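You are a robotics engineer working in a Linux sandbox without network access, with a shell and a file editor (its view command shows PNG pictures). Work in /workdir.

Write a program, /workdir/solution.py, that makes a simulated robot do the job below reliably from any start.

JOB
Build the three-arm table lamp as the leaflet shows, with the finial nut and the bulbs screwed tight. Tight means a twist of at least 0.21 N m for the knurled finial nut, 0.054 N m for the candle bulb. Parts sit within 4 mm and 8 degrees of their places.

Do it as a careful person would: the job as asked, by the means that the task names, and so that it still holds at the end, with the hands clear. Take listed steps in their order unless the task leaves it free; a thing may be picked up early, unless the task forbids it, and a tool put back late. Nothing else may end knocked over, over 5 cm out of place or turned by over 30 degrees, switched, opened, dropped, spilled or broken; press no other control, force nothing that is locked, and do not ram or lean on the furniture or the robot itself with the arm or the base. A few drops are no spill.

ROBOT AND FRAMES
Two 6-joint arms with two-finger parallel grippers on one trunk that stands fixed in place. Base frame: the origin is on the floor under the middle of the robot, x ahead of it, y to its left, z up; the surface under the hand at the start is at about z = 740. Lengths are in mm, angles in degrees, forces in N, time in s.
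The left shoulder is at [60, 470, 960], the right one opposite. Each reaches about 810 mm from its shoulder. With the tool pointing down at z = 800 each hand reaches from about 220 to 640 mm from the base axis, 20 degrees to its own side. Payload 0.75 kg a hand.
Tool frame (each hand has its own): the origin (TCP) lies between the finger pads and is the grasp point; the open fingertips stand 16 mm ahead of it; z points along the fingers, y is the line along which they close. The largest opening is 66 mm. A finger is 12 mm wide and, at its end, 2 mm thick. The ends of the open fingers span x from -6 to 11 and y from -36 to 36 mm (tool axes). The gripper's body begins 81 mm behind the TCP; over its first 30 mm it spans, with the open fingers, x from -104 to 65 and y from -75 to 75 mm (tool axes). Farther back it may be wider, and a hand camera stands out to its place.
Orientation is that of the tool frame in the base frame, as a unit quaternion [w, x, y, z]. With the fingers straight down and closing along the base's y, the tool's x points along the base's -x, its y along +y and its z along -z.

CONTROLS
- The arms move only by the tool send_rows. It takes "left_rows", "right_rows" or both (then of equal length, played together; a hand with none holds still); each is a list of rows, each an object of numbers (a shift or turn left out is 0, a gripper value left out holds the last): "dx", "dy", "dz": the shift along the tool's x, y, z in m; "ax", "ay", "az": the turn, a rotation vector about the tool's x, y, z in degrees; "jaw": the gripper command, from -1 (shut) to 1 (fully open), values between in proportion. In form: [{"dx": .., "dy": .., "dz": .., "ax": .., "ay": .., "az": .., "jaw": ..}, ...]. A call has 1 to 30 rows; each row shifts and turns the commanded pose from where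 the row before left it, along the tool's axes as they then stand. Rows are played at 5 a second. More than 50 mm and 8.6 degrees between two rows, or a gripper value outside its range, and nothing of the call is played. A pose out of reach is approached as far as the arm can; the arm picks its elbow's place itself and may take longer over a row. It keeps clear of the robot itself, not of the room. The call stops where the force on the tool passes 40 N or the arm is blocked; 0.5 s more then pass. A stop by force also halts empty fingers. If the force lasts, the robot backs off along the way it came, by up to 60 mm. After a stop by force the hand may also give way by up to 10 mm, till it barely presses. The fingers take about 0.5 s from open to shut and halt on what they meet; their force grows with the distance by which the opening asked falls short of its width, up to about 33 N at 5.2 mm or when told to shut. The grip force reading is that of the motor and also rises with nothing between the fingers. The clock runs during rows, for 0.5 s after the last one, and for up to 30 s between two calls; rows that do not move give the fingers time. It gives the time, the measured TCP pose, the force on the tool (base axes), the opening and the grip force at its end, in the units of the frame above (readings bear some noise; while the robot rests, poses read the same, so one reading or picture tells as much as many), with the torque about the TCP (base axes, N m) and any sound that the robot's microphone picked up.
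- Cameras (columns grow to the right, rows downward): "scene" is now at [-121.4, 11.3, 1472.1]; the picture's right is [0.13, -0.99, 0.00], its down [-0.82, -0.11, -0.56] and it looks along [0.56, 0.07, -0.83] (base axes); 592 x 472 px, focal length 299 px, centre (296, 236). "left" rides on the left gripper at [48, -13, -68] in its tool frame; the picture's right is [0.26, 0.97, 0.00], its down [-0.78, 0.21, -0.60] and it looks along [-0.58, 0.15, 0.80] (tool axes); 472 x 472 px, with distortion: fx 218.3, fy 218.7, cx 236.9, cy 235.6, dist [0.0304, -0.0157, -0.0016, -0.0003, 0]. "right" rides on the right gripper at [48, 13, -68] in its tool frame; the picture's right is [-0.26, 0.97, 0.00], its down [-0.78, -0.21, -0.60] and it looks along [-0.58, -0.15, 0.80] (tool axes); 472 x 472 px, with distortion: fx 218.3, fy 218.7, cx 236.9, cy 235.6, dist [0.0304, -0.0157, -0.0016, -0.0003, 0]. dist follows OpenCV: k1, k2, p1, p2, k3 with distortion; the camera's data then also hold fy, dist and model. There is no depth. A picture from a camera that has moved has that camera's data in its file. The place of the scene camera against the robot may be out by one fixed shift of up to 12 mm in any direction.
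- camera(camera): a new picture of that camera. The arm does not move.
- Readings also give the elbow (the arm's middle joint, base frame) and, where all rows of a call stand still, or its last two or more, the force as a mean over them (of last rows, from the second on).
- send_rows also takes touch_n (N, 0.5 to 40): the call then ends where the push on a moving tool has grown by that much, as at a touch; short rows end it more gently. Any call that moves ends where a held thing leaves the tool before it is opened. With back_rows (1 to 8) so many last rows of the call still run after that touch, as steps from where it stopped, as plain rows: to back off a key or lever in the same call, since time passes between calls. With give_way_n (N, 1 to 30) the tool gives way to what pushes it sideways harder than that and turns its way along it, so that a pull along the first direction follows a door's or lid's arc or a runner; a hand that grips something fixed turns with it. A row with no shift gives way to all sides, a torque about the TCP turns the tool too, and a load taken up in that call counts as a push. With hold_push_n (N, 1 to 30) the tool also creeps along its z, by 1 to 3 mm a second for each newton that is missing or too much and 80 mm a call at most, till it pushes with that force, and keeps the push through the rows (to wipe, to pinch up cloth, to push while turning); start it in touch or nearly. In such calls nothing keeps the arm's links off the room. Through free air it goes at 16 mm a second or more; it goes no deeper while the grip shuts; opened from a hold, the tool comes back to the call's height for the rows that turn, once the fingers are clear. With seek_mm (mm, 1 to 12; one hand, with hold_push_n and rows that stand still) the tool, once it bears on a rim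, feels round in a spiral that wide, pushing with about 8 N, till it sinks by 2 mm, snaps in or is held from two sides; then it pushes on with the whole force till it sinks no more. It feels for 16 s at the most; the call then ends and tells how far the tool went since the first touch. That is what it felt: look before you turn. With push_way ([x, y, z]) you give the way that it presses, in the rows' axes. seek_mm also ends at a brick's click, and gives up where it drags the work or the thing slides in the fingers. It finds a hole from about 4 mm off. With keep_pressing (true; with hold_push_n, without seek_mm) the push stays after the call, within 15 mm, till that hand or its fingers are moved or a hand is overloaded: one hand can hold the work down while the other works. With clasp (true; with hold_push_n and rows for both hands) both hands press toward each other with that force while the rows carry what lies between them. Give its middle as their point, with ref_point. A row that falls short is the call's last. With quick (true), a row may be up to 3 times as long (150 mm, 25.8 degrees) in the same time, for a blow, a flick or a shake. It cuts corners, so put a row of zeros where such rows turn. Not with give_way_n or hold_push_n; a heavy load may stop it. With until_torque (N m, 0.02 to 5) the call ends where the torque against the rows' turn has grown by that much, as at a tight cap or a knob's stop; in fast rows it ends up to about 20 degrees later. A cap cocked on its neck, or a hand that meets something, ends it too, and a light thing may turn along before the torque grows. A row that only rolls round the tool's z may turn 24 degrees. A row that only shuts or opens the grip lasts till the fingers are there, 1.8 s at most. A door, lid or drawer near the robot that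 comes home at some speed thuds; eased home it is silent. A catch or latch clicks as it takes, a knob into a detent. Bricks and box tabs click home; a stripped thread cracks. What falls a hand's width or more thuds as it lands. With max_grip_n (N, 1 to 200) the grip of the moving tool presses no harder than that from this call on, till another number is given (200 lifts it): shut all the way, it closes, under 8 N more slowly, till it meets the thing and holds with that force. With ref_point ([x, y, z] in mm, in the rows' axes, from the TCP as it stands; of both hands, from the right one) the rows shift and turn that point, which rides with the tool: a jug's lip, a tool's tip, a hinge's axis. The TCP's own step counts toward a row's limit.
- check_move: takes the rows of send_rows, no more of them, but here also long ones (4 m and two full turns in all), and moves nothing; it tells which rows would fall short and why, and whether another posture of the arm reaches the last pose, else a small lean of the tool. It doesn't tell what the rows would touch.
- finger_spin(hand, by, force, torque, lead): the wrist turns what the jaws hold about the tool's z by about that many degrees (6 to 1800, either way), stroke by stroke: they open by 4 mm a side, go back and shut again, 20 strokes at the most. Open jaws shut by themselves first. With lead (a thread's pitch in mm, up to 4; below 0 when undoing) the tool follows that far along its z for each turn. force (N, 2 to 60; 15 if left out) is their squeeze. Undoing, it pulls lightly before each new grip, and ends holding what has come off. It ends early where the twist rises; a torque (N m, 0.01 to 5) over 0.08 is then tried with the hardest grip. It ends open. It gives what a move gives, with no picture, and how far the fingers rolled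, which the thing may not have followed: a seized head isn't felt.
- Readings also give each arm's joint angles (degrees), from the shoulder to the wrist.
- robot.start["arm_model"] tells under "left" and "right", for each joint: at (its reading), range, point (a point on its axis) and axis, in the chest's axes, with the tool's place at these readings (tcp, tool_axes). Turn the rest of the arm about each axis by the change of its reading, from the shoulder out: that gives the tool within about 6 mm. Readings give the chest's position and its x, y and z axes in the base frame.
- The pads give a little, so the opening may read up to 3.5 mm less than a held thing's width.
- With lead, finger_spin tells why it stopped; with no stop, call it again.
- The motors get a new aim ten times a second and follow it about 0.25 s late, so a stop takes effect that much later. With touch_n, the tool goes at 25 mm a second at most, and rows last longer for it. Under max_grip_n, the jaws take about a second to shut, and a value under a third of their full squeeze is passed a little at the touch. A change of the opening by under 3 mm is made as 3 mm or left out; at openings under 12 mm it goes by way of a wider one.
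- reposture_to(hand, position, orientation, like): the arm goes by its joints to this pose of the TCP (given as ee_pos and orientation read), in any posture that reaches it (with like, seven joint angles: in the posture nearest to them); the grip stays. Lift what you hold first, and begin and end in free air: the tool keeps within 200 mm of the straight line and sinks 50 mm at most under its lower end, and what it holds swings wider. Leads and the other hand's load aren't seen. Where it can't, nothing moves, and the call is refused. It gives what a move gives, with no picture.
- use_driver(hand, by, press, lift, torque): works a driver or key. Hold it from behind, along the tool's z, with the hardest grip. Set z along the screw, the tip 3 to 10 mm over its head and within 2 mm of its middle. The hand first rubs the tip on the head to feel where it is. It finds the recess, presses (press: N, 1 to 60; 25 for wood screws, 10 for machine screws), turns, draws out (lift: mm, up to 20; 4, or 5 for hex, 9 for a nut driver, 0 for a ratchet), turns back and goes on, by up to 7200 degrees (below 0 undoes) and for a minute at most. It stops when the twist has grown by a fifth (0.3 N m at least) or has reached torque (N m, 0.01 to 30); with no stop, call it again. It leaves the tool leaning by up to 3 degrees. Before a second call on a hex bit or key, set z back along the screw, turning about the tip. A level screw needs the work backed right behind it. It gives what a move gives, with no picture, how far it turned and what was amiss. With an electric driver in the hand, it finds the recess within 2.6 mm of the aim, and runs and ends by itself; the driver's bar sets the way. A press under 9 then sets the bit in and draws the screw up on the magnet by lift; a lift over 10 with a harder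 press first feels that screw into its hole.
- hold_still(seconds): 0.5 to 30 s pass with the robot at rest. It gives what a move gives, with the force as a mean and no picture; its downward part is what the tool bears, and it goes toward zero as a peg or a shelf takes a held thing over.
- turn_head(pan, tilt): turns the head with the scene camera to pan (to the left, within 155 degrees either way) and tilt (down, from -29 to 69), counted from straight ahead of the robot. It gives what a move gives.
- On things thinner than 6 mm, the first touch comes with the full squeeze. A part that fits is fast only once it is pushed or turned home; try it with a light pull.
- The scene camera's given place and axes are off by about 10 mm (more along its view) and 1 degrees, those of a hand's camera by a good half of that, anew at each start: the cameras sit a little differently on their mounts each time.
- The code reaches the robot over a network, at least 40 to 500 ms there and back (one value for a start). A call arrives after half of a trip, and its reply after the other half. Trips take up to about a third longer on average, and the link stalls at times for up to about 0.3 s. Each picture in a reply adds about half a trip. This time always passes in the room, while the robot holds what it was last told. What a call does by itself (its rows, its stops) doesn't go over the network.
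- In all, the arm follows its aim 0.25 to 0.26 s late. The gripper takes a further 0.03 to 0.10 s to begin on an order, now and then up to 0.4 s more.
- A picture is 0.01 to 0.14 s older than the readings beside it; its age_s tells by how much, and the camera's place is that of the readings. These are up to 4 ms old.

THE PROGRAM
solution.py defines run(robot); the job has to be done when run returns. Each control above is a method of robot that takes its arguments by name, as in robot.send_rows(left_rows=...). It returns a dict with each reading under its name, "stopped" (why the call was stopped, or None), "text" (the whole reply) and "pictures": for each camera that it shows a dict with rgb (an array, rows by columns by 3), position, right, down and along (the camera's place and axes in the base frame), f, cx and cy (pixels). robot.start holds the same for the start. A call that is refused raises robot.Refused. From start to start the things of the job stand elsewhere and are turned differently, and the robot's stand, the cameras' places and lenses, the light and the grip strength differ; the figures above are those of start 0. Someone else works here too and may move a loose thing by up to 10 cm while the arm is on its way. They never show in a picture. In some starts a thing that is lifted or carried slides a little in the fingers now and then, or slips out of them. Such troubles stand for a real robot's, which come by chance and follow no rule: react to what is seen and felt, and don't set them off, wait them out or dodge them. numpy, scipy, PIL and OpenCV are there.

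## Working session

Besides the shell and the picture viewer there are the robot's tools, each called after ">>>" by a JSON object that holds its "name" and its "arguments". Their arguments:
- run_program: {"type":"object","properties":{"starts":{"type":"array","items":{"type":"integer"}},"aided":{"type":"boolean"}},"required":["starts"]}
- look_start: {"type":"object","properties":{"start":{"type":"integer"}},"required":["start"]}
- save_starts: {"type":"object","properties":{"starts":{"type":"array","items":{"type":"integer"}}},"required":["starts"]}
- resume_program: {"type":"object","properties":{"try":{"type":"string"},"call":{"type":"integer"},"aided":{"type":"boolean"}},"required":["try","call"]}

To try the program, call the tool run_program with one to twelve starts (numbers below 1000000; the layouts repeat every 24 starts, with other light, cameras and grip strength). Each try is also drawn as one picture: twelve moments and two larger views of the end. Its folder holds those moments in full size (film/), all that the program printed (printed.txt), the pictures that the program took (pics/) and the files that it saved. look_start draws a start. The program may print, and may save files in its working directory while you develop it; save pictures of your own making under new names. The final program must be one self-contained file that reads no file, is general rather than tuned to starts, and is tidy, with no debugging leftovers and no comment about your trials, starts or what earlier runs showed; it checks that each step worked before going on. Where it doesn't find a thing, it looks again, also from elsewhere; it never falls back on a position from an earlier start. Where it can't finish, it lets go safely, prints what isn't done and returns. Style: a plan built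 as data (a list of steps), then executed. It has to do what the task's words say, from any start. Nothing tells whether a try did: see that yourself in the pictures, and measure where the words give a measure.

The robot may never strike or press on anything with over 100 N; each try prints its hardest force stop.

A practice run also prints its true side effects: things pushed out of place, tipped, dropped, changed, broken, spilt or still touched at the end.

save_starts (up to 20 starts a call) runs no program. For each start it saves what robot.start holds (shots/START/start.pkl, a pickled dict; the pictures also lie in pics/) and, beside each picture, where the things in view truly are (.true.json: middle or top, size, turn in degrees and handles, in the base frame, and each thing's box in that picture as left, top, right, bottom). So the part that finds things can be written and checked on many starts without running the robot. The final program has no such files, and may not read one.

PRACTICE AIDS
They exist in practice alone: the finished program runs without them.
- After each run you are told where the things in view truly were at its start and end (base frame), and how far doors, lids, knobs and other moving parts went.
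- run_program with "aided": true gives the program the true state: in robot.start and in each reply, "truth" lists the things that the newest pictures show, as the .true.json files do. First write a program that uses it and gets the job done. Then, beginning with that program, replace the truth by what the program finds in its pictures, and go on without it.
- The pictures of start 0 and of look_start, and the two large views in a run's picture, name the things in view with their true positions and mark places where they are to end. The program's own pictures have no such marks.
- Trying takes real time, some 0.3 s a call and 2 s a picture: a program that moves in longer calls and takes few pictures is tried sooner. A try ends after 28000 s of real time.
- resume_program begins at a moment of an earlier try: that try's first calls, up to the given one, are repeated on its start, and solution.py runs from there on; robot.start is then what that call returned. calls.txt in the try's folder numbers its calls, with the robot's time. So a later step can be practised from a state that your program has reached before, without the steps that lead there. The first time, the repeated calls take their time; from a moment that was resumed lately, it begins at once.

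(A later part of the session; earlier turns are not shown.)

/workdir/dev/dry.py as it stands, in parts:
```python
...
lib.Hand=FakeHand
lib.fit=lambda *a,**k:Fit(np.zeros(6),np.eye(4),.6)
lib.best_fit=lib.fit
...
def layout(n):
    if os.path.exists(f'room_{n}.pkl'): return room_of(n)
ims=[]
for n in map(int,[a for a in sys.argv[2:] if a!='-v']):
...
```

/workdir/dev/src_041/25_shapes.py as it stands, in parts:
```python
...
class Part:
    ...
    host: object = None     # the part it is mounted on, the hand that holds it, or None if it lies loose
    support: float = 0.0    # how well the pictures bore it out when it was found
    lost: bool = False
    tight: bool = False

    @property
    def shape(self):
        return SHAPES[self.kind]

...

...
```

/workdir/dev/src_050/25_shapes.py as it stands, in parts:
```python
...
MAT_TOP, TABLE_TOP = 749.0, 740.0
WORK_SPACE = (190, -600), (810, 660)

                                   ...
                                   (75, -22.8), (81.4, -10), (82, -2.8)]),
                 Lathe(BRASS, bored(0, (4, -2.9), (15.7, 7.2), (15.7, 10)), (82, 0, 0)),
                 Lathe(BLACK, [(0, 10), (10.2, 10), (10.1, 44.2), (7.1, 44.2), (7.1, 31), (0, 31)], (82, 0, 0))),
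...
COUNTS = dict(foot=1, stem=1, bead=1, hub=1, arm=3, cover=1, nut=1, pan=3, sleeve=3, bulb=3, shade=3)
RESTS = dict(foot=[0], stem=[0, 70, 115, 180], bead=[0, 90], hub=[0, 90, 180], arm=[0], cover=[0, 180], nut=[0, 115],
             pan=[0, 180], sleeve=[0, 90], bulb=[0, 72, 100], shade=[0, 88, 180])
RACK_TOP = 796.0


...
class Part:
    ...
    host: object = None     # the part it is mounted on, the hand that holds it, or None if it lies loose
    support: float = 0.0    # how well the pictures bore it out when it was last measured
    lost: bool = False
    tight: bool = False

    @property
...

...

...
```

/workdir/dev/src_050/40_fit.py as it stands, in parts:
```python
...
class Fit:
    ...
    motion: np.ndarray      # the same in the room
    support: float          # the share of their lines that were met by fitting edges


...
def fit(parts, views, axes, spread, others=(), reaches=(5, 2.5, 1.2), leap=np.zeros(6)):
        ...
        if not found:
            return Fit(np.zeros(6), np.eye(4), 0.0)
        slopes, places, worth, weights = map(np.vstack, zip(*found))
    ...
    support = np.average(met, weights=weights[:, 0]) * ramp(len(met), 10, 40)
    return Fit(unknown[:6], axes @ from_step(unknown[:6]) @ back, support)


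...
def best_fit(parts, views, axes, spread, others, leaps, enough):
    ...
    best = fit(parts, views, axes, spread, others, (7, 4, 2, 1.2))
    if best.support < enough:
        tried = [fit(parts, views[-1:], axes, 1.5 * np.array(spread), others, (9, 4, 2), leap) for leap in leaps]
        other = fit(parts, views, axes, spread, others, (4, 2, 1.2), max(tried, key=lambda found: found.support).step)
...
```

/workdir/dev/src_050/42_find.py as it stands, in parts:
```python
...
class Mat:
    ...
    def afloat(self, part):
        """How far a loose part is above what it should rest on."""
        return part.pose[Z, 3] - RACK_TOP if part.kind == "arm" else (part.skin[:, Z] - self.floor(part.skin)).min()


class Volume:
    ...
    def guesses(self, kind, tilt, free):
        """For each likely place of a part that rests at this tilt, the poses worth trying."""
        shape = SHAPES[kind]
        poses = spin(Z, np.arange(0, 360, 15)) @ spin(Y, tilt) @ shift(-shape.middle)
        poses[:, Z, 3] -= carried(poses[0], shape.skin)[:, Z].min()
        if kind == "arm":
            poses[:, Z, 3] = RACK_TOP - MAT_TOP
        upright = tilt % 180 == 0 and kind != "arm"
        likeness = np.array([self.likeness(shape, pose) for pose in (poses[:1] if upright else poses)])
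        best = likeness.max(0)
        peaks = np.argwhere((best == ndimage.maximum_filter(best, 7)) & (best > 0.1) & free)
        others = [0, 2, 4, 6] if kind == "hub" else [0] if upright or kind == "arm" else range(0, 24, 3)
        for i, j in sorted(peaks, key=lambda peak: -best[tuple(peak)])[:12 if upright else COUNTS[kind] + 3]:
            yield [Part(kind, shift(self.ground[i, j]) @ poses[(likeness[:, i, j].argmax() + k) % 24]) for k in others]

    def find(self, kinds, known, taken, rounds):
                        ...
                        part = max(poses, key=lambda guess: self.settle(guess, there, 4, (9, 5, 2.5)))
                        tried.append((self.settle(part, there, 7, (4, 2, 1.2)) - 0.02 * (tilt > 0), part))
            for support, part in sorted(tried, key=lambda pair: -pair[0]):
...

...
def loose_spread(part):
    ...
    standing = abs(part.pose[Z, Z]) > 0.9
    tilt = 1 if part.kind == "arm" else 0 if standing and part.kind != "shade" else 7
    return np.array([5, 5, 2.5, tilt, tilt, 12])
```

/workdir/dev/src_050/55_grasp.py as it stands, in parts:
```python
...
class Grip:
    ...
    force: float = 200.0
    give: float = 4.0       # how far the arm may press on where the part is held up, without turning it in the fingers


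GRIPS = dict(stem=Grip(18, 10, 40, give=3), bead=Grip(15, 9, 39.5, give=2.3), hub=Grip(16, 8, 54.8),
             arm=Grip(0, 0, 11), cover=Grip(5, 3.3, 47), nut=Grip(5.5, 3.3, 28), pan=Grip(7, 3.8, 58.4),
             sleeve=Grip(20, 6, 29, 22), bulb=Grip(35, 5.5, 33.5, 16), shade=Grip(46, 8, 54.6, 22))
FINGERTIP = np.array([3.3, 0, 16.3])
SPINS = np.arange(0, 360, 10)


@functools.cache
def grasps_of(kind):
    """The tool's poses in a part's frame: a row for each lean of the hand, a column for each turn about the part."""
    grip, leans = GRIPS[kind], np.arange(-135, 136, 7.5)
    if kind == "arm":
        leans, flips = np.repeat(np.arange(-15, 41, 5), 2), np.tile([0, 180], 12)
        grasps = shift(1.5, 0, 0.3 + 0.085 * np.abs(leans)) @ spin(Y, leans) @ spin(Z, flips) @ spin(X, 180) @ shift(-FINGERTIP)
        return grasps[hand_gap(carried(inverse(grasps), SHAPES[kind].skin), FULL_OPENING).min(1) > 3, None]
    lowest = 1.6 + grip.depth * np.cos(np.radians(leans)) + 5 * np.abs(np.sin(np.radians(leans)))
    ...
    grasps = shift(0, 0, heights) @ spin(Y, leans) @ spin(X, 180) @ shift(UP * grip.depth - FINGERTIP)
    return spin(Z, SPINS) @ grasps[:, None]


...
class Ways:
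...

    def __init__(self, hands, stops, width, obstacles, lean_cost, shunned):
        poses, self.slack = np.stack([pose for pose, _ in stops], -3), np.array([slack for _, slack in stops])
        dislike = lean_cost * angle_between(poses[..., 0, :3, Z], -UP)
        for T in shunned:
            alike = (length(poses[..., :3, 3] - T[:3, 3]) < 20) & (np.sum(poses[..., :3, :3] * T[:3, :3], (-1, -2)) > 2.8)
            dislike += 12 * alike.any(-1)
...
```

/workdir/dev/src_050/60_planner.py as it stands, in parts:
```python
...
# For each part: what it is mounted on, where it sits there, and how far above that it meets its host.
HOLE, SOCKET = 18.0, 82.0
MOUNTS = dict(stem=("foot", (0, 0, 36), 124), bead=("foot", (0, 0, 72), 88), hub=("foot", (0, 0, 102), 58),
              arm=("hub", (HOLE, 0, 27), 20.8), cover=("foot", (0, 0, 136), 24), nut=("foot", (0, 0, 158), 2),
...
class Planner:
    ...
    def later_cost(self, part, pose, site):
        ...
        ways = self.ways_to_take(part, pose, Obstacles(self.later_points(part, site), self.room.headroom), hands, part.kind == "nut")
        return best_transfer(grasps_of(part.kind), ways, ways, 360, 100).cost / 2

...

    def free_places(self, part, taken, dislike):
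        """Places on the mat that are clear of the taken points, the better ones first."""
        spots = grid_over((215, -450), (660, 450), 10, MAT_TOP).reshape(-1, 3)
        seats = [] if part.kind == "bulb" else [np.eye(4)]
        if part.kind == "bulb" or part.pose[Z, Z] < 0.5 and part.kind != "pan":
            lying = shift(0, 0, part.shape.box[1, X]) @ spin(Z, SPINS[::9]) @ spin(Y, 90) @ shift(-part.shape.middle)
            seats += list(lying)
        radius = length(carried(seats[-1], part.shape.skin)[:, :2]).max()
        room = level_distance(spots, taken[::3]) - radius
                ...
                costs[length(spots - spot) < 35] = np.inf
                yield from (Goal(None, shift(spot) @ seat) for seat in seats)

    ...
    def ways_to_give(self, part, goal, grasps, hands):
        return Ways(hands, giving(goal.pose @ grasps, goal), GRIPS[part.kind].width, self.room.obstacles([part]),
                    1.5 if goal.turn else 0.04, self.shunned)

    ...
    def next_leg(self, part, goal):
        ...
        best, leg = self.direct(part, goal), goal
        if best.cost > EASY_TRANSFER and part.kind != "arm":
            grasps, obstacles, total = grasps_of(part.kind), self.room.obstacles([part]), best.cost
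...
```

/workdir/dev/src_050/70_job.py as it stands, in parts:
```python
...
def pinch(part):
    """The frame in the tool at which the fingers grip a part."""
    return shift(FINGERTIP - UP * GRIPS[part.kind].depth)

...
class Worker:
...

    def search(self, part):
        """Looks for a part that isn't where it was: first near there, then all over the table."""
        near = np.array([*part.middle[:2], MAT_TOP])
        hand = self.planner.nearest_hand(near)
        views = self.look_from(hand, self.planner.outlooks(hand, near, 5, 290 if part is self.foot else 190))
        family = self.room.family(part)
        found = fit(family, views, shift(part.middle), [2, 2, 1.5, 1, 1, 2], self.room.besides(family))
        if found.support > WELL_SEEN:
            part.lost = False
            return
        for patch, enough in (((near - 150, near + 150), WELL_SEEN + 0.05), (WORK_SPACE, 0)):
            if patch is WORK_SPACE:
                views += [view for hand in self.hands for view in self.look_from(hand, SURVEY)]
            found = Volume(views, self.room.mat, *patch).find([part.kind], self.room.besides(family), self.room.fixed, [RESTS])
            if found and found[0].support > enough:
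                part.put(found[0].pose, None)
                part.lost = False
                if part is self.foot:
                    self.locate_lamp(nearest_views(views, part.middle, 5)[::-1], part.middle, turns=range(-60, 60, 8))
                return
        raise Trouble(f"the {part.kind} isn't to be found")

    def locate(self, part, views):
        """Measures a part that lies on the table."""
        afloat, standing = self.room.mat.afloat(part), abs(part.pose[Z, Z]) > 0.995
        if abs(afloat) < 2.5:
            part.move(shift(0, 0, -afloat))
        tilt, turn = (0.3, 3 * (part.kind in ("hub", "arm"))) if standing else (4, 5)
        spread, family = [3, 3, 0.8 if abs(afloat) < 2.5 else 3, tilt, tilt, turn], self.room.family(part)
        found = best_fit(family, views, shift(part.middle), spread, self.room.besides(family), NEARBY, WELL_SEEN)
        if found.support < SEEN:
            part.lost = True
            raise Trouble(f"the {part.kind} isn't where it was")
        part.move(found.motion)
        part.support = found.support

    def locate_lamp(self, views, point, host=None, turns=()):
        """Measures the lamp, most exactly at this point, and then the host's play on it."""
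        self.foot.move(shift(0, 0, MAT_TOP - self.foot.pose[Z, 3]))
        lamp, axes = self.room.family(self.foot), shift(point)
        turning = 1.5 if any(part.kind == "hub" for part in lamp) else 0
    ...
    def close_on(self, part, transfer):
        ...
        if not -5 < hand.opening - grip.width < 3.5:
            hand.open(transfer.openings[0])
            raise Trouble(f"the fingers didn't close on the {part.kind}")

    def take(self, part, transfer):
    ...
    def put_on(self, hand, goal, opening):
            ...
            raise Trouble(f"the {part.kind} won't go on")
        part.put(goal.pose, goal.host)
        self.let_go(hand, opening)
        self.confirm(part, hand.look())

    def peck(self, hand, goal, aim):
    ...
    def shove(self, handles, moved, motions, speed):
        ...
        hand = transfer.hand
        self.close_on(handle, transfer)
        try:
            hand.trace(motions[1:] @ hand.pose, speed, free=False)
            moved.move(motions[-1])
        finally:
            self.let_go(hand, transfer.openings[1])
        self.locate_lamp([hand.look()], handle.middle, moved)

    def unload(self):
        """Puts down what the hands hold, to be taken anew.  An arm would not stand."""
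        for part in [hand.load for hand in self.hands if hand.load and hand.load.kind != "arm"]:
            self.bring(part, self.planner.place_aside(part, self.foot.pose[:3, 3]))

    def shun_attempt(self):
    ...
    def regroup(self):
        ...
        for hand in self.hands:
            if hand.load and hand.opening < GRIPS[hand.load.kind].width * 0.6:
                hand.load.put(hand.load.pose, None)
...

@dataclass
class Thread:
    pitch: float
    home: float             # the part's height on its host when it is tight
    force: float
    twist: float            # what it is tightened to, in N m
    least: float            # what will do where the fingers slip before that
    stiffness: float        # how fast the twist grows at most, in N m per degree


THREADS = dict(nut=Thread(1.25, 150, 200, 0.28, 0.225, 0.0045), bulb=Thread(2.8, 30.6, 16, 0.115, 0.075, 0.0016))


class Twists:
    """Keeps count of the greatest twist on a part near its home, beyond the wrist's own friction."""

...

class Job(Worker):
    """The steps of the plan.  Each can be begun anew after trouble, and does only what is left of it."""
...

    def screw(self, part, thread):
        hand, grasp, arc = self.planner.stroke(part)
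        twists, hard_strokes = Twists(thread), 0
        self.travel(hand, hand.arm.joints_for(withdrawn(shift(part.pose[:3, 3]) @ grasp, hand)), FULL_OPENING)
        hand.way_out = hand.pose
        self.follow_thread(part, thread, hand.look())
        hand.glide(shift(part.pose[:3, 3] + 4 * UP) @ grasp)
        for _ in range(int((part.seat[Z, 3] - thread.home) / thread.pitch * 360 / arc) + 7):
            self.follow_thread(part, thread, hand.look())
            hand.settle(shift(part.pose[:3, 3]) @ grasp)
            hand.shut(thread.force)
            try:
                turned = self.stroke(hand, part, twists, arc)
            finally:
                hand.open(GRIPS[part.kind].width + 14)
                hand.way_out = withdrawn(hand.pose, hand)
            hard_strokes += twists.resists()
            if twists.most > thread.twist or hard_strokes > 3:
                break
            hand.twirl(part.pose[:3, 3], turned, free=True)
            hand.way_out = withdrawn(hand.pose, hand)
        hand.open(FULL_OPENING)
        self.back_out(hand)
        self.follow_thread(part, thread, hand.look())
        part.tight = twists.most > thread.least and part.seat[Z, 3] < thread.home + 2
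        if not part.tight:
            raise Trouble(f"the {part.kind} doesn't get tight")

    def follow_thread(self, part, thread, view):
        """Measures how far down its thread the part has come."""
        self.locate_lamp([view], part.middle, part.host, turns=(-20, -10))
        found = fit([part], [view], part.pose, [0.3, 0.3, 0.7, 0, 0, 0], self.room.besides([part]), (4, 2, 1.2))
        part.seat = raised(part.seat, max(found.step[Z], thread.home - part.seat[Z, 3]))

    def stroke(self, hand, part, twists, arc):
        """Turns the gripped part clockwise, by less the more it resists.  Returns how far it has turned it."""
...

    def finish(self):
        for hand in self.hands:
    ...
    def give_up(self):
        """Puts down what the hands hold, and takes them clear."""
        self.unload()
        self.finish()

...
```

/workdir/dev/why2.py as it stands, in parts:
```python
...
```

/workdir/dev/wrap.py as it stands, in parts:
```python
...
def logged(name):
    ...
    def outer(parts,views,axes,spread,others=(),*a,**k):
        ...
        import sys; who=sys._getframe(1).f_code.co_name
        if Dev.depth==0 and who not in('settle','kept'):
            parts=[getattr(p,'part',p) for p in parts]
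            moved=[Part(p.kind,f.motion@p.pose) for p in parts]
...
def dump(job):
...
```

```bash
cd /workdir/dev; export OPENBLAS_NUM_THREADS=1; cat > e1.py <<'EOF'
exec(open('ed.py').read())
# ---- resting poses, fallen arms
sub('25','''RESTS = dict(foot=[0], stem=[0, 70, 115, 180], bead=[0, 90], hub=[0, 90, 180], arm=[0], cover=[0, 180], nut=[0, 115],
             pan=[0, 180], sleeve=[0, 90], bulb=[0, 72, 100], shade=[0, 88, 180])
RACK_TOP = 796.0
''','''RESTS = dict(foot=[0], stem=[0, 70, 115, 180], bead=[0, 90], hub=[0, 90, 180], arm=[0, 72, -72, 99, -99], cover=[0, 180],
             nut=[0, 115], pan=[0, 180], sleeve=[0, 90], bulb=[0, 72, 100], shade=[0, 88, 180])
RACK_TOP = 796.0


def resting(kind, tilt):
    """The pose of a part that rests at this tilt, with its middle over the origin.  An arm falls sideways."""
    shape = SHAPES[kind]
    pose = (spin(Y, -4.5) @ spin(X, tilt) if kind == "arm" and tilt else spin(Y, tilt)) @ shift(-shape.middle)
    return shift(0, 0, -carried(pose, shape.skin)[:, Z].min()) @ pose
''')
sub('25','''    support: float = 0.0    # how well the pictures bore it out when it was last measured
    lost: bool = False
    tight: bool = False
''','''    support: float = 0.0    # how well the pictures bore it out when it was found
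    lost: bool = False
    fallen: bool = False    # an arm that has to be taken from its side
    twist: float = 0.0      # the most it has been tightened with, in N m
    tight: bool = False
''')
sub('42','''        return part.pose[Z, 3] - RACK_TOP if part.kind == "arm" else (part.skin[:, Z] - self.floor(part.skin)).min()''',
'''        if part.kind == "arm" and not part.fallen:
            return part.pose[Z, 3] - RACK_TOP
        return (part.skin[:, Z] - self.floor(part.skin)).min()''')
sub('42','''        shape = SHAPES[kind]
        poses = spin(Z, np.arange(0, 360, 15)) @ spin(Y, tilt) @ shift(-shape.middle)
        poses[:, Z, 3] -= carried(poses[0], shape.skin)[:, Z].min()
        if kind == "arm":
            poses[:, Z, 3] = RACK_TOP - MAT_TOP
        upright = tilt % 180 == 0 and kind != "arm"
        likeness = np.array([self.likeness(shape, pose) for pose in (poses[:1] if upright else poses)])
''','''        poses, fallen = spin(Z, np.arange(0, 360, 15)) @ resting(kind, tilt), kind == "arm" and tilt != 0
        if kind == "arm" and not fallen:
            poses[:, Z, 3] = RACK_TOP - MAT_TOP
        upright = tilt % 180 == 0 and kind != "arm"
        likeness = np.array([self.likeness(SHAPES[kind], pose) for pose in (poses[:1] if upright else poses)])
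''')
sub('42','''[0] if upright or kind == "arm" else range(0, 24, 3)''','''[0] if upright or kind == "arm" and not fallen else range(0, 24, 3)''')
sub('42','''            yield [Part(kind, shift(self.ground[i, j]) @ poses[(likeness[:, i, j].argmax() + k) % 24]) for k in others]''',
'''            yield [Part(kind, shift(self.ground[i, j]) @ poses[(likeness[:, i, j].argmax() + k) % 24], fallen=fallen) for k in others]''')
sub('42','''- 0.02 * (tilt > 0), part''','''- 0.02 * (tilt != 0), part''')
sub('42','''    tilt = 1 if part.kind == "arm" else 0 if standing and part.kind != "shade" else 7''','''    tilt = dict(arm=1, shade=7).get(part.kind, 0) if standing else 7''')
# ---- fits
sub('40','''    support: float          # the share of their lines that were met by fitting edges
''','''    support: float = 0.0    # the share of their lines that were met by fitting edges
    latest: float = 0.0     # the same in the last picture alone
    lines: int = 0          # how many points of their lines should show
''')
sub('40','return Fit(np.zeros(6), np.eye(4), 0.0)','return Fit(np.zeros(6), np.eye(4))')
sub('40','''    return Fit(unknown[:6], axes @ from_step(unknown[:6]) @ back, support)''','''    last = len(found[-1][0])
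    latest = np.average(met[-last:], weights=weights[-last:, 0]) if last > 25 else support
    return Fit(unknown[:6], axes @ from_step(unknown[:6]) @ back, support, latest, len(met))''')
sub('40','''    if best.support < enough:
''','''    if best.support < enough and best.lines > 25:
''')
# ---- grips
sub('55','''@dataclass
class Grip:''','''@dataclass(frozen=True)
class Grip:''')
sub('55','''without turning it in the fingers

''','''without turning it in the fingers
    base: tuple = (0, 0, 0)     # where that axis begins

''')
sub('55','''bulb=Grip(35, 5.5, 33.5, 16), shade=Grip(46, 8, 54.6, 22))
''','''bulb=Grip(35, 5.5, 33.5, 16), shade=Grip(46, 8, 54.6, 22),
             socket=Grip(21, 6, 20, base=(SOCKET, 0, 10)))
''')
sub('55','nut=Grip(5.5, 3.3, 28)','nut=Grip(4.9, 3.3, 28)')
sub('60','HOLE, SOCKET = 18.0, 82.0\n','')
sub('25','WORK_SPACE = (190','HOLE, SOCKET = 18.0, 82.0       # from the rod to an arm\'s peg, and from there to its socket\nWORK_SPACE = (190')
sub('25','(82, 0, 0))','(SOCKET, 0, 0))',2)
sub('55','''@functools.cache
def grasps_of(kind):
    """The tool's poses in a part's frame: a row for each lean of the hand, a column for each turn about the part."""
    grip, leans = GRIPS[kind], np.arange(-135, 136, 7.5)
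    if kind == "arm":
''','''def grip_on(part):
    return GRIPS["socket" if part.fallen else part.kind]


@functools.cache
def grasps_with(grip):
    """The tool's poses in a part's frame: a row for each lean of the hand, a column for each turn about the part."""
    leans = np.arange(-135, 136, 7.5)
    if grip is GRIPS["arm"]:
''')
sub('55','SHAPES[kind].skin), FULL_OPENING)','SHAPES["arm"].skin), FULL_OPENING)')
sub('55','''    return spin(Z, SPINS) @ grasps[:, None]
''','''    return shift(grip.base) @ spin(Z, SPINS) @ grasps[:, None]


def grasps_of(part):
    return grasps_with(grip_on(part))
''')
for f in ('60','70'):
    sub(f,'GRIPS[part.kind]','grip_on(part)',0)
sub('60','grasps_of(part.kind)','grasps_of(part)',0)
sub('70','GRIPS[hand.load.kind]','grip_on(hand.load)')
sub('55','''obstacles, lean_cost, shunned):''','''obstacles, lean_cost, shunned, blind_cost=0):''')
sub('55','''        for T in shunned:
''','''        dislike += blind_cost * ramp(angle_between(poses[..., 0, :3, :3] @ GAZE, -UP), 62, 92)
        for T in shunned:
''')
sub('55','''FINGERTIP = np.array([3.3, 0, 16.3])
''','''FINGERTIP = np.array([3.3, 0, 16.3])
GAZE = np.array([-0.6, 0, 0.8])     # the way a hand's camera looks
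''')
sub('60','''                    1.5 if goal.turn else 0.04, self.shunned)''','''                    1.5 if goal.turn else 0.04, self.shunned, 45 if goal.host else 0)''')
sub('60','''        seats = [] if part.kind == "bulb" else [np.eye(4)]
        if part.kind == "bulb" or part.pose[Z, Z] < 0.5 and part.kind != "pan":
            lying = shift(0, 0, part.shape.box[1, X]) @ spin(Z, SPINS[::9]) @ spin(Y, 90) @ shift(-part.shape.middle)
            seats += list(lying)
''','''        seats, period = [] if part.kind in ("bulb", "arm") else [np.eye(4)], 360 if part.kind == "arm" else 10
        if part.kind in ("bulb", "arm") or part.pose[Z, Z] < 0.5 and part.kind != "pan":
            for tilt in (72, -72) if part.fallen else [0] if part.kind == "arm" else [90]:
                seats += list(spin(Z, SPINS[::9]) @ resting(part.kind, tilt))
''')
sub('60','Goal(None, shift(spot) @ seat) for','Goal(None, shift(spot) @ seat, period=period) for')
sub('60','''        if best.cost > EASY_TRANSFER and part.kind != "arm":''','''        if best.cost > EASY_TRANSFER and (part.kind != "arm" or part.fallen):''')
# ---- searching and locating
s=open('src/70_job.py').read()
a=s.index('    def search(self, part):'); b=s.index('    def locate_lamp(')
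s=s[:a]+'''    def search(self, part):
        """Looks for a part that isn't seen where it should be: first near there, then all over the table."""
        near, find = np.array([*part.middle[:2], MAT_TOP]), self.find_lamp if part is self.foot else self.find_part
        hand = min(self.hands, key=lambda hand: length(near - hand.arm.shoulder) + 400 * bool(hand.load))
        views = self.look_from(hand, self.planner.outlooks(hand, near, 5, 290 if part is self.foot else 190))
        if not find(part, Volume(views, self.room.mat, near - 150, near + 150), WELL_SEEN):
            views += [view for hand in self.hands for view in self.look_from(hand, SURVEY)]
            if not find(part, Volume(views, self.room.mat, *WORK_SPACE), SEEN + 0.05):
                raise Trouble(f"the {part.kind} isn't to be found")
        part.lost = False

    def find_part(self, part, volume, enough):
        others = self.room.besides([part])
        if part.host and fit([part], nearest_views(volume.views, part.middle, 5), part.pose, [2, 2, 2, 1, 1, 2], others).support > enough:
            return True
        for found in volume.find([part.kind], others, self.room.fixed, [RESTS]):
            if found.support > enough + 0.04:
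                part.seat, part.host, part.fallen = found.seat, None, found.fallen
                return True
        return False

    def find_lamp(self, foot, volume, enough):
        """Tries the lamp, turned every way, where it stood and wherever the colours suit its foot."""
        lamp, axes, fits = self.room.family(foot), shift(foot.pose[:3, 3]), []
        turns = range(-60, 60, 10) if self.planner.mounted("hub") else [0]
        for guess in [foot] + [guesses[0] for guesses in volume.guesses("foot", 0, True)][:3]:
            leaps = [np.r_[(guess.pose - axes)[:2, 3], 0, 0, 0, turn] for turn in turns]
            views = nearest_views(volume.views, guess.middle, 4)[::-1]
            tried = [fit(lamp, views[-1:], axes, [5, 5, 1, 0, 0, 4], (), (9, 4, 2), leap) for leap in leaps]
            leap = max(tried, key=lambda found: found.support).step
            fits.append(fit(lamp, views, axes, [3, 3, 1, 0, 0, 2], self.room.besides(lamp), leap=leap))
        best = max(fits, key=lambda found: found.support)
        if best.support > enough:
            foot.move(best.motion)
        return best.support > enough

    def locate(self, part, views):
        """Measures a part that lies on the table.  Drops the earlier pictures if it has moved since."""
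        afloat, standing = self.room.mat.afloat(part), abs(part.pose[Z, Z]) > 0.995
        if abs(afloat) < 2.5:
            part.move(shift(0, 0, -afloat))
        tilt, turn = (0.3, 3 * (part.kind in ("hub", "arm"))) if standing else (4, 5)
        spread = [3, 3, 0.8 if abs(afloat) < 2.5 else 3, tilt, tilt, turn]
        found = best_fit([part], views, shift(part.middle), spread, self.room.besides([part]), NEARBY, WELL_SEEN)
        if len(views) > 1 and found.latest < 0.5 * found.support:
            del views[:-1]
            return self.locate(part, views)
        if found.support < SEEN:
            part.lost = True
            raise Trouble(f"the {part.kind} isn't where it was")
        part.move(found.motion)

'''+s[b:]
a=s.index('@dataclass\nclass Thread:'); b=s.index('class Job(Worker):')
s=s[:a]+'''@dataclass
class Thread:
    pitch: float
    home: float             # the part's height on its host when it is tight
    force: float
    twist: float            # what it is tightened to, in N m, unless the fingers slip before that
    least: float            # what the job asks for


THREADS = dict(nut=Thread(1.25, 150, 200, 0.285, 0.21), bulb=Thread(2.8, 30.6, 13, 0.12, 0.054))
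WRIST_FRICTION, FIRM = 0.035, 0.085     # in N m; a part that takes a firm twist has come down on its seat
SHORT_STROKE, HARD_STROKES = [9] * 5, 7


'''+s[b:]
a=s.index('    def screw(self, part, thread):'); b=s.index('    def follow_thread(')
s=s[:a]+'''    def screw(self, part, thread):
        """Runs a part down in long strokes, and goes on in short ones once it resists, so that slipping fingers stay on."""
        hand, grasp, arc = self.planner.stroke(part)
        long_stroke, twists = np.diff(np.linspace(0, arc, int(arc / 50) + 2)), [part.twist]
        self.travel(hand, hand.arm.joints_for(withdrawn(shift(part.pose[:3, 3]) @ grasp, hand)), FULL_OPENING)
        hand.way_out = hand.pose
        self.follow_thread(part, thread, hand.look())
        hand.glide(shift(part.pose[:3, 3] + 4 * UP) @ grasp)
        for _ in range(int((part.seat[Z, 3] - thread.home) / thread.pitch * 360 / arc) + 5 + HARD_STROKES):
            self.follow_thread(part, thread, hand.look())
            hand.settle(shift(part.pose[:3, 3]) @ grasp)
            hand.shut(thread.force)
            try:
                steps = SHORT_STROKE[:arc // 9] if twists[-1] > FIRM else long_stroke
                turned, twist = self.stroke(hand, part, thread, steps, thread.twist if twists[-1] > FIRM else FIRM)
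            finally:
                hand.open(grip_on(part).width + 14)
                hand.way_out = withdrawn(hand.pose, hand)
            twists.append(twist)
            done = twist > thread.twist or np.sum(np.array(twists) > FIRM) > HARD_STROKES
            if done:
                break
            hand.twirl(part.pose[:3, 3], turned, free=True)
            hand.way_out = withdrawn(hand.pose, hand)
        hand.open(FULL_OPENING)
        self.back_out(hand)
        self.follow_thread(part, thread, hand.look())
        part.tight = done and part.seat[Z, 3] < thread.home + 2
        if not part.tight:
            raise Trouble(f"the {part.kind} doesn't get tight")
        if part.twist < thread.least:
            print(f"The {part.kind} isn't quite tight: the fingers slip on it at {part.twist:.2f} N m.")

'''+s[b:]
a=s.index('    def stroke(self, hand, part'); b=s.index('    def finish(')
s=s[:a]+'''    def stroke(self, hand, part, thread, steps, enough):
        """Turns the gripped part clockwise by steps.  Returns how far, and the greatest twist it took near its home."""
        grip, start, turned, sunk, most = grip_on(part), hand.pose, 0.0, 0.0, 0.0
        if abs(hand.opening - grip.width) > 5:
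            raise Trouble(f"the fingers didn't close on the {part.kind}")
        centre = carried(start, carried(inverse(start) @ part.pose, UP * grip.height) * [1, 0, 1])
        for step in steps:
            sinking, shares = min(thread.pitch * step / 360, part.seat[Z, 3] - thread.home), np.linspace(0, 1, 12)[1:]
            hand.trace(shift(0, 0, -sunk - sinking * shares) @ turned_about(centre, -turned - step * shares) @ start, 0.8, False)
            part.seat, turned, sunk = raised(part.seat, -sinking), turned + step, sunk + sinking
            if part.seat[Z, 3] < thread.home + 2:
                most = max(most, -hand.twist - WRIST_FRICTION)
                part.twist = max(part.twist, most)
            if most > enough:
                break
        return turned, most

'''+s[b:]
open('src/70_job.py','w').write(s)
sub('70','''        if found.support < SEEN:
            self.foot.lost = True''','''        if found.lines < 60:
            return
        if min(found.support, found.latest + 0.05) < SEEN:
            self.foot.lost = True''')
sub('70','''            hand.open(transfer.openings[0])
            raise Trouble''','''            hand.open(transfer.openings[0])
            part.lost = part.host is None
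            raise Trouble''')
sub('70','''        self.close_on(handle, transfer)
        try:
            hand.trace(motions[1:] @ hand.pose, speed, free=False)
            moved.move(motions[-1])
        finally:
''','''        self.close_on(handle, transfer)
        poses = motions @ hand.pose
        try:
            hand.trace(poses[1:], speed, free=False)
            lag = (poses[-1] - hand.pose)[:3, 3] * [1, 1, 0]
            if 5 < length(lag) < 35:
                hand.glide(shift(lag) @ poses[-1], speed, free=False)
        finally:
            moved.move(motions[length((poses - hand.pose)[:, :3, 3]).argmin()])
''')
sub('70','''        part.put(goal.pose, goal.host)
        self.let_go(hand, opening)
''','''        part.put(goal.pose, goal.host)
        part.fallen = False
        self.let_go(hand, opening)
''')
sub('70','''    def unload(self):
        """Puts down what the hands hold, to be taken anew.  An arm would not stand."""
        for part in [hand.load for hand in self.hands if hand.load and hand.load.kind != "arm"]:
            self.bring(part, self.planner.place_aside(part, self.foot.pose[:3, 3]))
''','''    def unload(self, for_good=False):
        """Puts down what the hands hold, to be taken anew.  An upright arm is better kept, as it would topple."""
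        for part in [hand.load for hand in self.hands if hand.load]:
            if for_good or part.kind != "arm" or part.fallen:
                self.bring(part, self.planner.nearest_place(part))
''')
sub('70','''        self.unload()
        self.finish()''','''        self.unload(for_good=True)
        self.finish()''')
sub('60','''    def free_places(self''','''    def nearest_place(self, part):
        """A place on the mat where the hand that holds a part can put it down, well clear of the lamp."""
        taken, hand = self.room.points([part]), self.hands.index(part.host)
        places = self.free_places(part, taken, lambda spots: 0.01 * length(spots - part.middle) + excess(
            self.spans(spots)[:, hand], 460, 600) + excess(-length(spots - self.foot.pose[:3, 3]), -230, -130))
        for goal in places:
            if self.direct(part, goal, EASY_TRANSFER).hand:
                return goal
        raise Trouble(f"no room to put the {part.kind} down")

    def free_places(self''')
# ---- dev tools
sub('wrap.py','(p.kind,p.seat,host(p),p.support,p.lost,p.tight) for p in P]','(p.kind,p.seat,host(p),p.support,p.lost,p.tight,p.fallen,p.twist) for p in P]')
sub('wrap.py',"P=[Part(k,seat,None,sup,lost,tight) for k,seat,_,sup,lost,tight in S['parts']]","P=[Part(k,seat,None,sup,lost,tight=tight,**dict(zip(('fallen','twist'),rest))) for k,seat,_,sup,lost,tight,*rest in S['parts']]")
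sub('wrap.py',"f'sup {f.support:.2f}',","f'sup {f.support:.2f}/{f.latest:.2f} n{f.lines}',")
sub('wrap.py',"if Dev.depth==0 and who not in('settle','kept'):","if Dev.depth==0 and who not in('settle','kept','<listcomp>') and views and not(who=='find_lamp' and len(views)==1):")
sub('wrap.py',"patch(Tracing,'kept'","""def _tr(r,h,poses,speed=.4,free=True):
    import sys
    if sys._getframe(2).f_code.co_name=='stroke': say('   twirl',h.side,-1,f'q6 {h.joints[5]:.0f} z {h.pose[2,3]:.1f} twist {-h.twist:.2f}',feel(h),'miss',h.pose[:3,3]-poses[-1][:3,3])
patch(Hand,'trace',after=_tr)
patch(Tracing,'kept'""")
sub('dry.py',"lib.fit=lambda *a,**k:Fit(np.zeros(6),np.eye(4),.6)","lib.fit=lambda *a,**k:Fit(np.zeros(6),np.eye(4),.6,.6,300)")
sub('dry.py',"    if os.path.exists(f'room_{n}.pkl'): return room_of(n)","""    if os.path.exists(f'room_{n}.pkl'): return room_of(n)
    j=job_of(sorted(glob.glob(f'/workdir/runs/*_start{n}/state_1.pkl'))[-1].split('/')[-2],1); return j.room,[h.arm for h in j.hands]""")
EOF
python3 e1.py && python3 build.py final && (python3 dry.py d1.png 0 3 5 6 9 10 13 14 > d1.txt 2>&1 & python3 dry.py d2.png 19 20 21 23 25 26 28 31 > d2.txt 2>&1; wait; cat d1.txt d2.txt | cut -c1-520)
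```

```text
0 [522. -43.] -> [ 386. -116.] cpu 52 sim 2021 pics 277 stem:r45/35 bead:r23/3 cover>:l15/10 shove-foot0 nut~:l38/11[15s] nut>:r8/40 hub:l37/4 arm:r1/7 arm:r6/9 arm:r6/10 cover:l30/8 nut:r0/3 stroke:r0/280 pan:r37/13 pan:l45/37 pan:l15/3 sleeve:r30/5 sleeve:l45/22 sleeve:l23/3 bulb:r39/7 stroke:r0/280 bulb:r31/17 stroke:r0/280 bulb:r20/17 stroke:r0/280 shade:l59/39 shade:l52/10 shade:l21/3
3 [537. -41.] -> [386. -50.] cpu 22 sim 2060 pics 277 stem:r45/35 bead:r30/4 cover>:l15/5 shove-foot0 nut~:l38/11 nut>:r23/9 hub:l15/2 arm:r1/4 arm:r1/5 arm:r11/6 cover:l23/6 nut:r0/3 stroke:r0/280 pan:r45/33 pan:l15/2 pan:l15/2 sleeve:l15/2 sleeve:r15/2 sleeve:l45/14 bulb:r3/3 stroke:l0/280 bulb:r3/4 stroke:r0/280 bulb:r19/6 stroke:r0/280 shade:l38/5 shade:l29/4 shade:l14/2
5 [521. -49.] -> [ 386. -122.] cpu 28 sim 2136 pics 293 stem:r45/35 bead:r22/3 cover>:l15/8 shove-foot0 nut>:l30/8 sleeve>:r45/11 sleeve>:r7/1 hub:l38/5 arm:r1/4 arm:r6/5 arm:r11/6 cover:l30/10 nut:r0/9 stroke:r0/280 pan~:l0/0 pan:r23/11 pan:l45/22 pan:l15/2 sleeve:r0/0 sleeve:r30/17 sleeve:l45/22 bulb:r28/5 stroke:r0/280 bulb:r3/4 stroke:r0/280 bulb:r22/5 stroke:r0/280 shade:l9/7 shade:l51/6 shade:l22/3
6 [512. -58.] -> [ 380. -128.] cpu 55 sim 2132 pics 301 stem:r45/60[17s] bead:l38/6 cover>:r15/6 shove-foot0 nut~:l38/10 nut>:r0/7 sleeve>:r45/11 sleeve>:r7/1 hub:r30/4 arm:r1/4 arm:r1/4 arm:r11/6 cover:r8/9 nut:r0/3 stroke:r0/280 pan:r37/12 pan:l45/20 pan:l7/1 sleeve:r0/0 sleeve:r15/36 sleeve:l45/13 bulb:r26/5 stroke:r0/280 bulb:r22/6 stroke:r0/280 bulb:r19/10 stroke:r0/280 shade~:l1/0 shade:r30/12 shade:l51/10 shade:l22/3
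9 [411.  99.] -> [320.  46.] cpu 20 sim 1964 pics 269 stem:l45/35 bead:l0/0 cover>:l0/4 shove-foot0 hub:l0/0 arm:r1/4 shove-hub30 arm:r6/5 arm:l1/9 shove-hub-30 cover:l8/5 nut:l0/0 stroke:l0/280 pan:l15/2 pan:l0/0 pan:l0/0 sleeve:l15/2 sleeve:l7/1 sleeve:r15/3 bulb:r14/5 stroke:l0/280 bulb:r27/7 stroke:l0/240 bulb:r20/6 stroke:r0/280 shade:l8/2 shade:l1/0 shade:l1/0
10 [515.  52.] -> [374.  40.] cpu 20 sim 1982 pics 273 stem:l45/35 bead:l22/3 cover>:l0/13 shove-foot0 nut>:l15/15 hub:l0/0 arm:r21/15 arm:r41/18 shove-hub-120 arm:r16/16 cover:l8/5 nut:l0/3 stroke:l0/280 pan:l22/14 pan:l0/5 pan:l0/6 sleeve:l22/3 sleeve:l15/2 sleeve:r23/5 bulb:r16/8 stroke:l0/280 bulb:r16/6 stroke:l0/280 bulb:r12/39 stroke:r0/280 shade:l29/4 shade:l6/1 shade:l23/3
13 [461.  -9.] -> [338. -44.] cpu 27 sim 2057 pics 277 stem:l45/35 bead:r15/3 cover>:l0/7 shove-foot0 nut~:l15/6 nut>:r15/11 hub:l7/1 arm:r2/8 arm:r1/9 arm:r1/9 cover:l8/5 nut:r0/3 stroke:r0/280 pan:l38/6 pan:l7/1 pan:l0/0 sleeve:r23/3 sleeve:l15/2 sleeve:l23/4 bulb:r23/5 stroke:l0/280 bulb:r10/5 stroke:r0/280 bulb:r21/13 stroke:r0/280 shade:l37/5 shade:l21/3 shade:l15/2
14 [492. -88.] -> [374. -50.] cpu 24 sim 1994 pics 269 stem:r45/35 bead:r15/2 cover>:l15/12 shove-foot0 nut>:r45/19 hub:l15/2 arm:r1/10 arm:r1/12 arm:r1/13 cover:l23/6 nut:r0/3 stroke:r0/280 pan:l37/37 pan:l15/7 pan:l8/7 sleeve:l15/2 sleeve:r0/0 sleeve:l38/8 bulb:r10/4 stroke:l0/280 bulb:r16/5 stroke:r0/280 bulb:r11/6 stroke:r0/280 shade:l42/5 shade:l29/4 shade:l7/1
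19 [460. -75.] -> [ 356. -128.] cpu 25 sim 1990 pics 269 stem:r45/35 bead:r0/0 cover>:l22/6 shove-foot0 nut>:l30/9 hub:r15/2 arm:r1/4 arm:r1/4 arm:r1/5 cover:r15/8 nut:r0/5 stroke:r0/280 pan:r37/8 pan:l45/35 pan:l8/2 sleeve:r30/4 sleeve:l45/11 sleeve:l38/9 bulb:r2/4 stroke:r0/280 bulb:r10/4 stroke:r0/280 bulb:r12/5 stroke:r0/280 shade:l1/3 shade:l47/6 shade:l14/2
20 [497.  75.] -> [374.  40.] cpu 23 sim 2019 pics 273 stem:l45/35 bead:l15/2 cover>:l0/11 shove-foot0 nut>:l22/17 hub:l0/0 arm:r11/17 arm:r41/23 shove-hub120 arm:r41/30 cover:l8/5 nut:l0/3 stroke:l0/280 pan:l23/13 pan:l0/6 pan:l0/7 sleeve:l22/3 sleeve:l7/1 sleeve:r37/25 bulb:r25/7 stroke:l0/280 bulb:r11/5 stroke:l0/280 bulb:r19/6 stroke:r0/280 shade:l29/4 shade:l6/1 shade:l1/0
21 [567. -47.] -> [ 416. -128.] cpu 98 sim 1833 pics 256 stem:r45/37 bead:r37/9 cover>:r0/7 sleeve>:r37/4 sleeve>:r8/1 shove-foot0 nut~:l23/6[9s] nut>:r52/71[39s] hub:l38/6 arm:r1/5 arm:r6/6 shove-hub30 arm:r36/15 shove-hub-30 cover:r8/5 nut:r0/3 stroke:r0/280 pan~:l30/9 pan:r15/32 pan:l45/29 pan:l15/2 sleeve:r0/0 sleeve:r38/10 sleeve:l23/3 bulb:r2/4 stroke:r0/280 bulb:r39/7 stroke:r0/280 FAIL ('mount', 'bulb', 3) no way to bring the bulb to its place
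23 [ 480. -103.] -> [ 380. -146.] cpu 39 sim 2158 pics 301 stem:r45/35 bead:r0/0 cover>:r7/8 shove-foot0 nut>:l38/15 sleeve>:r0/0 hub:r22/4 arm:r1/7 arm:r1/8 arm:r21/15 cover:r15/5 nut:r0/6 stroke:r0/280 pan:r37/11 pan~:l8/6 pan:r0/7 pan:l15/7 sleeve:l15/2 sleeve:r15/8 sleeve:r37/30 bulb:r33/14 stroke:r0/280 bulb:r20/13 stroke:r0/280 bulb:r20/26 stroke:r0/280 shade~:l1/0 shade:r30/10 shade~:l1/0 shade:r30/10 shade:l31/4
Traceback (most recent call last):
  File "/workdir/dev/dry.py", line 43, in <module>
    for h,a in zip(job.hands,arms): h.arm.__dict__.update(a)
                                    ~~~~~~~~~~~~~~~~~~~~~^^^
TypeError: 'Arm' object is not iterable
```

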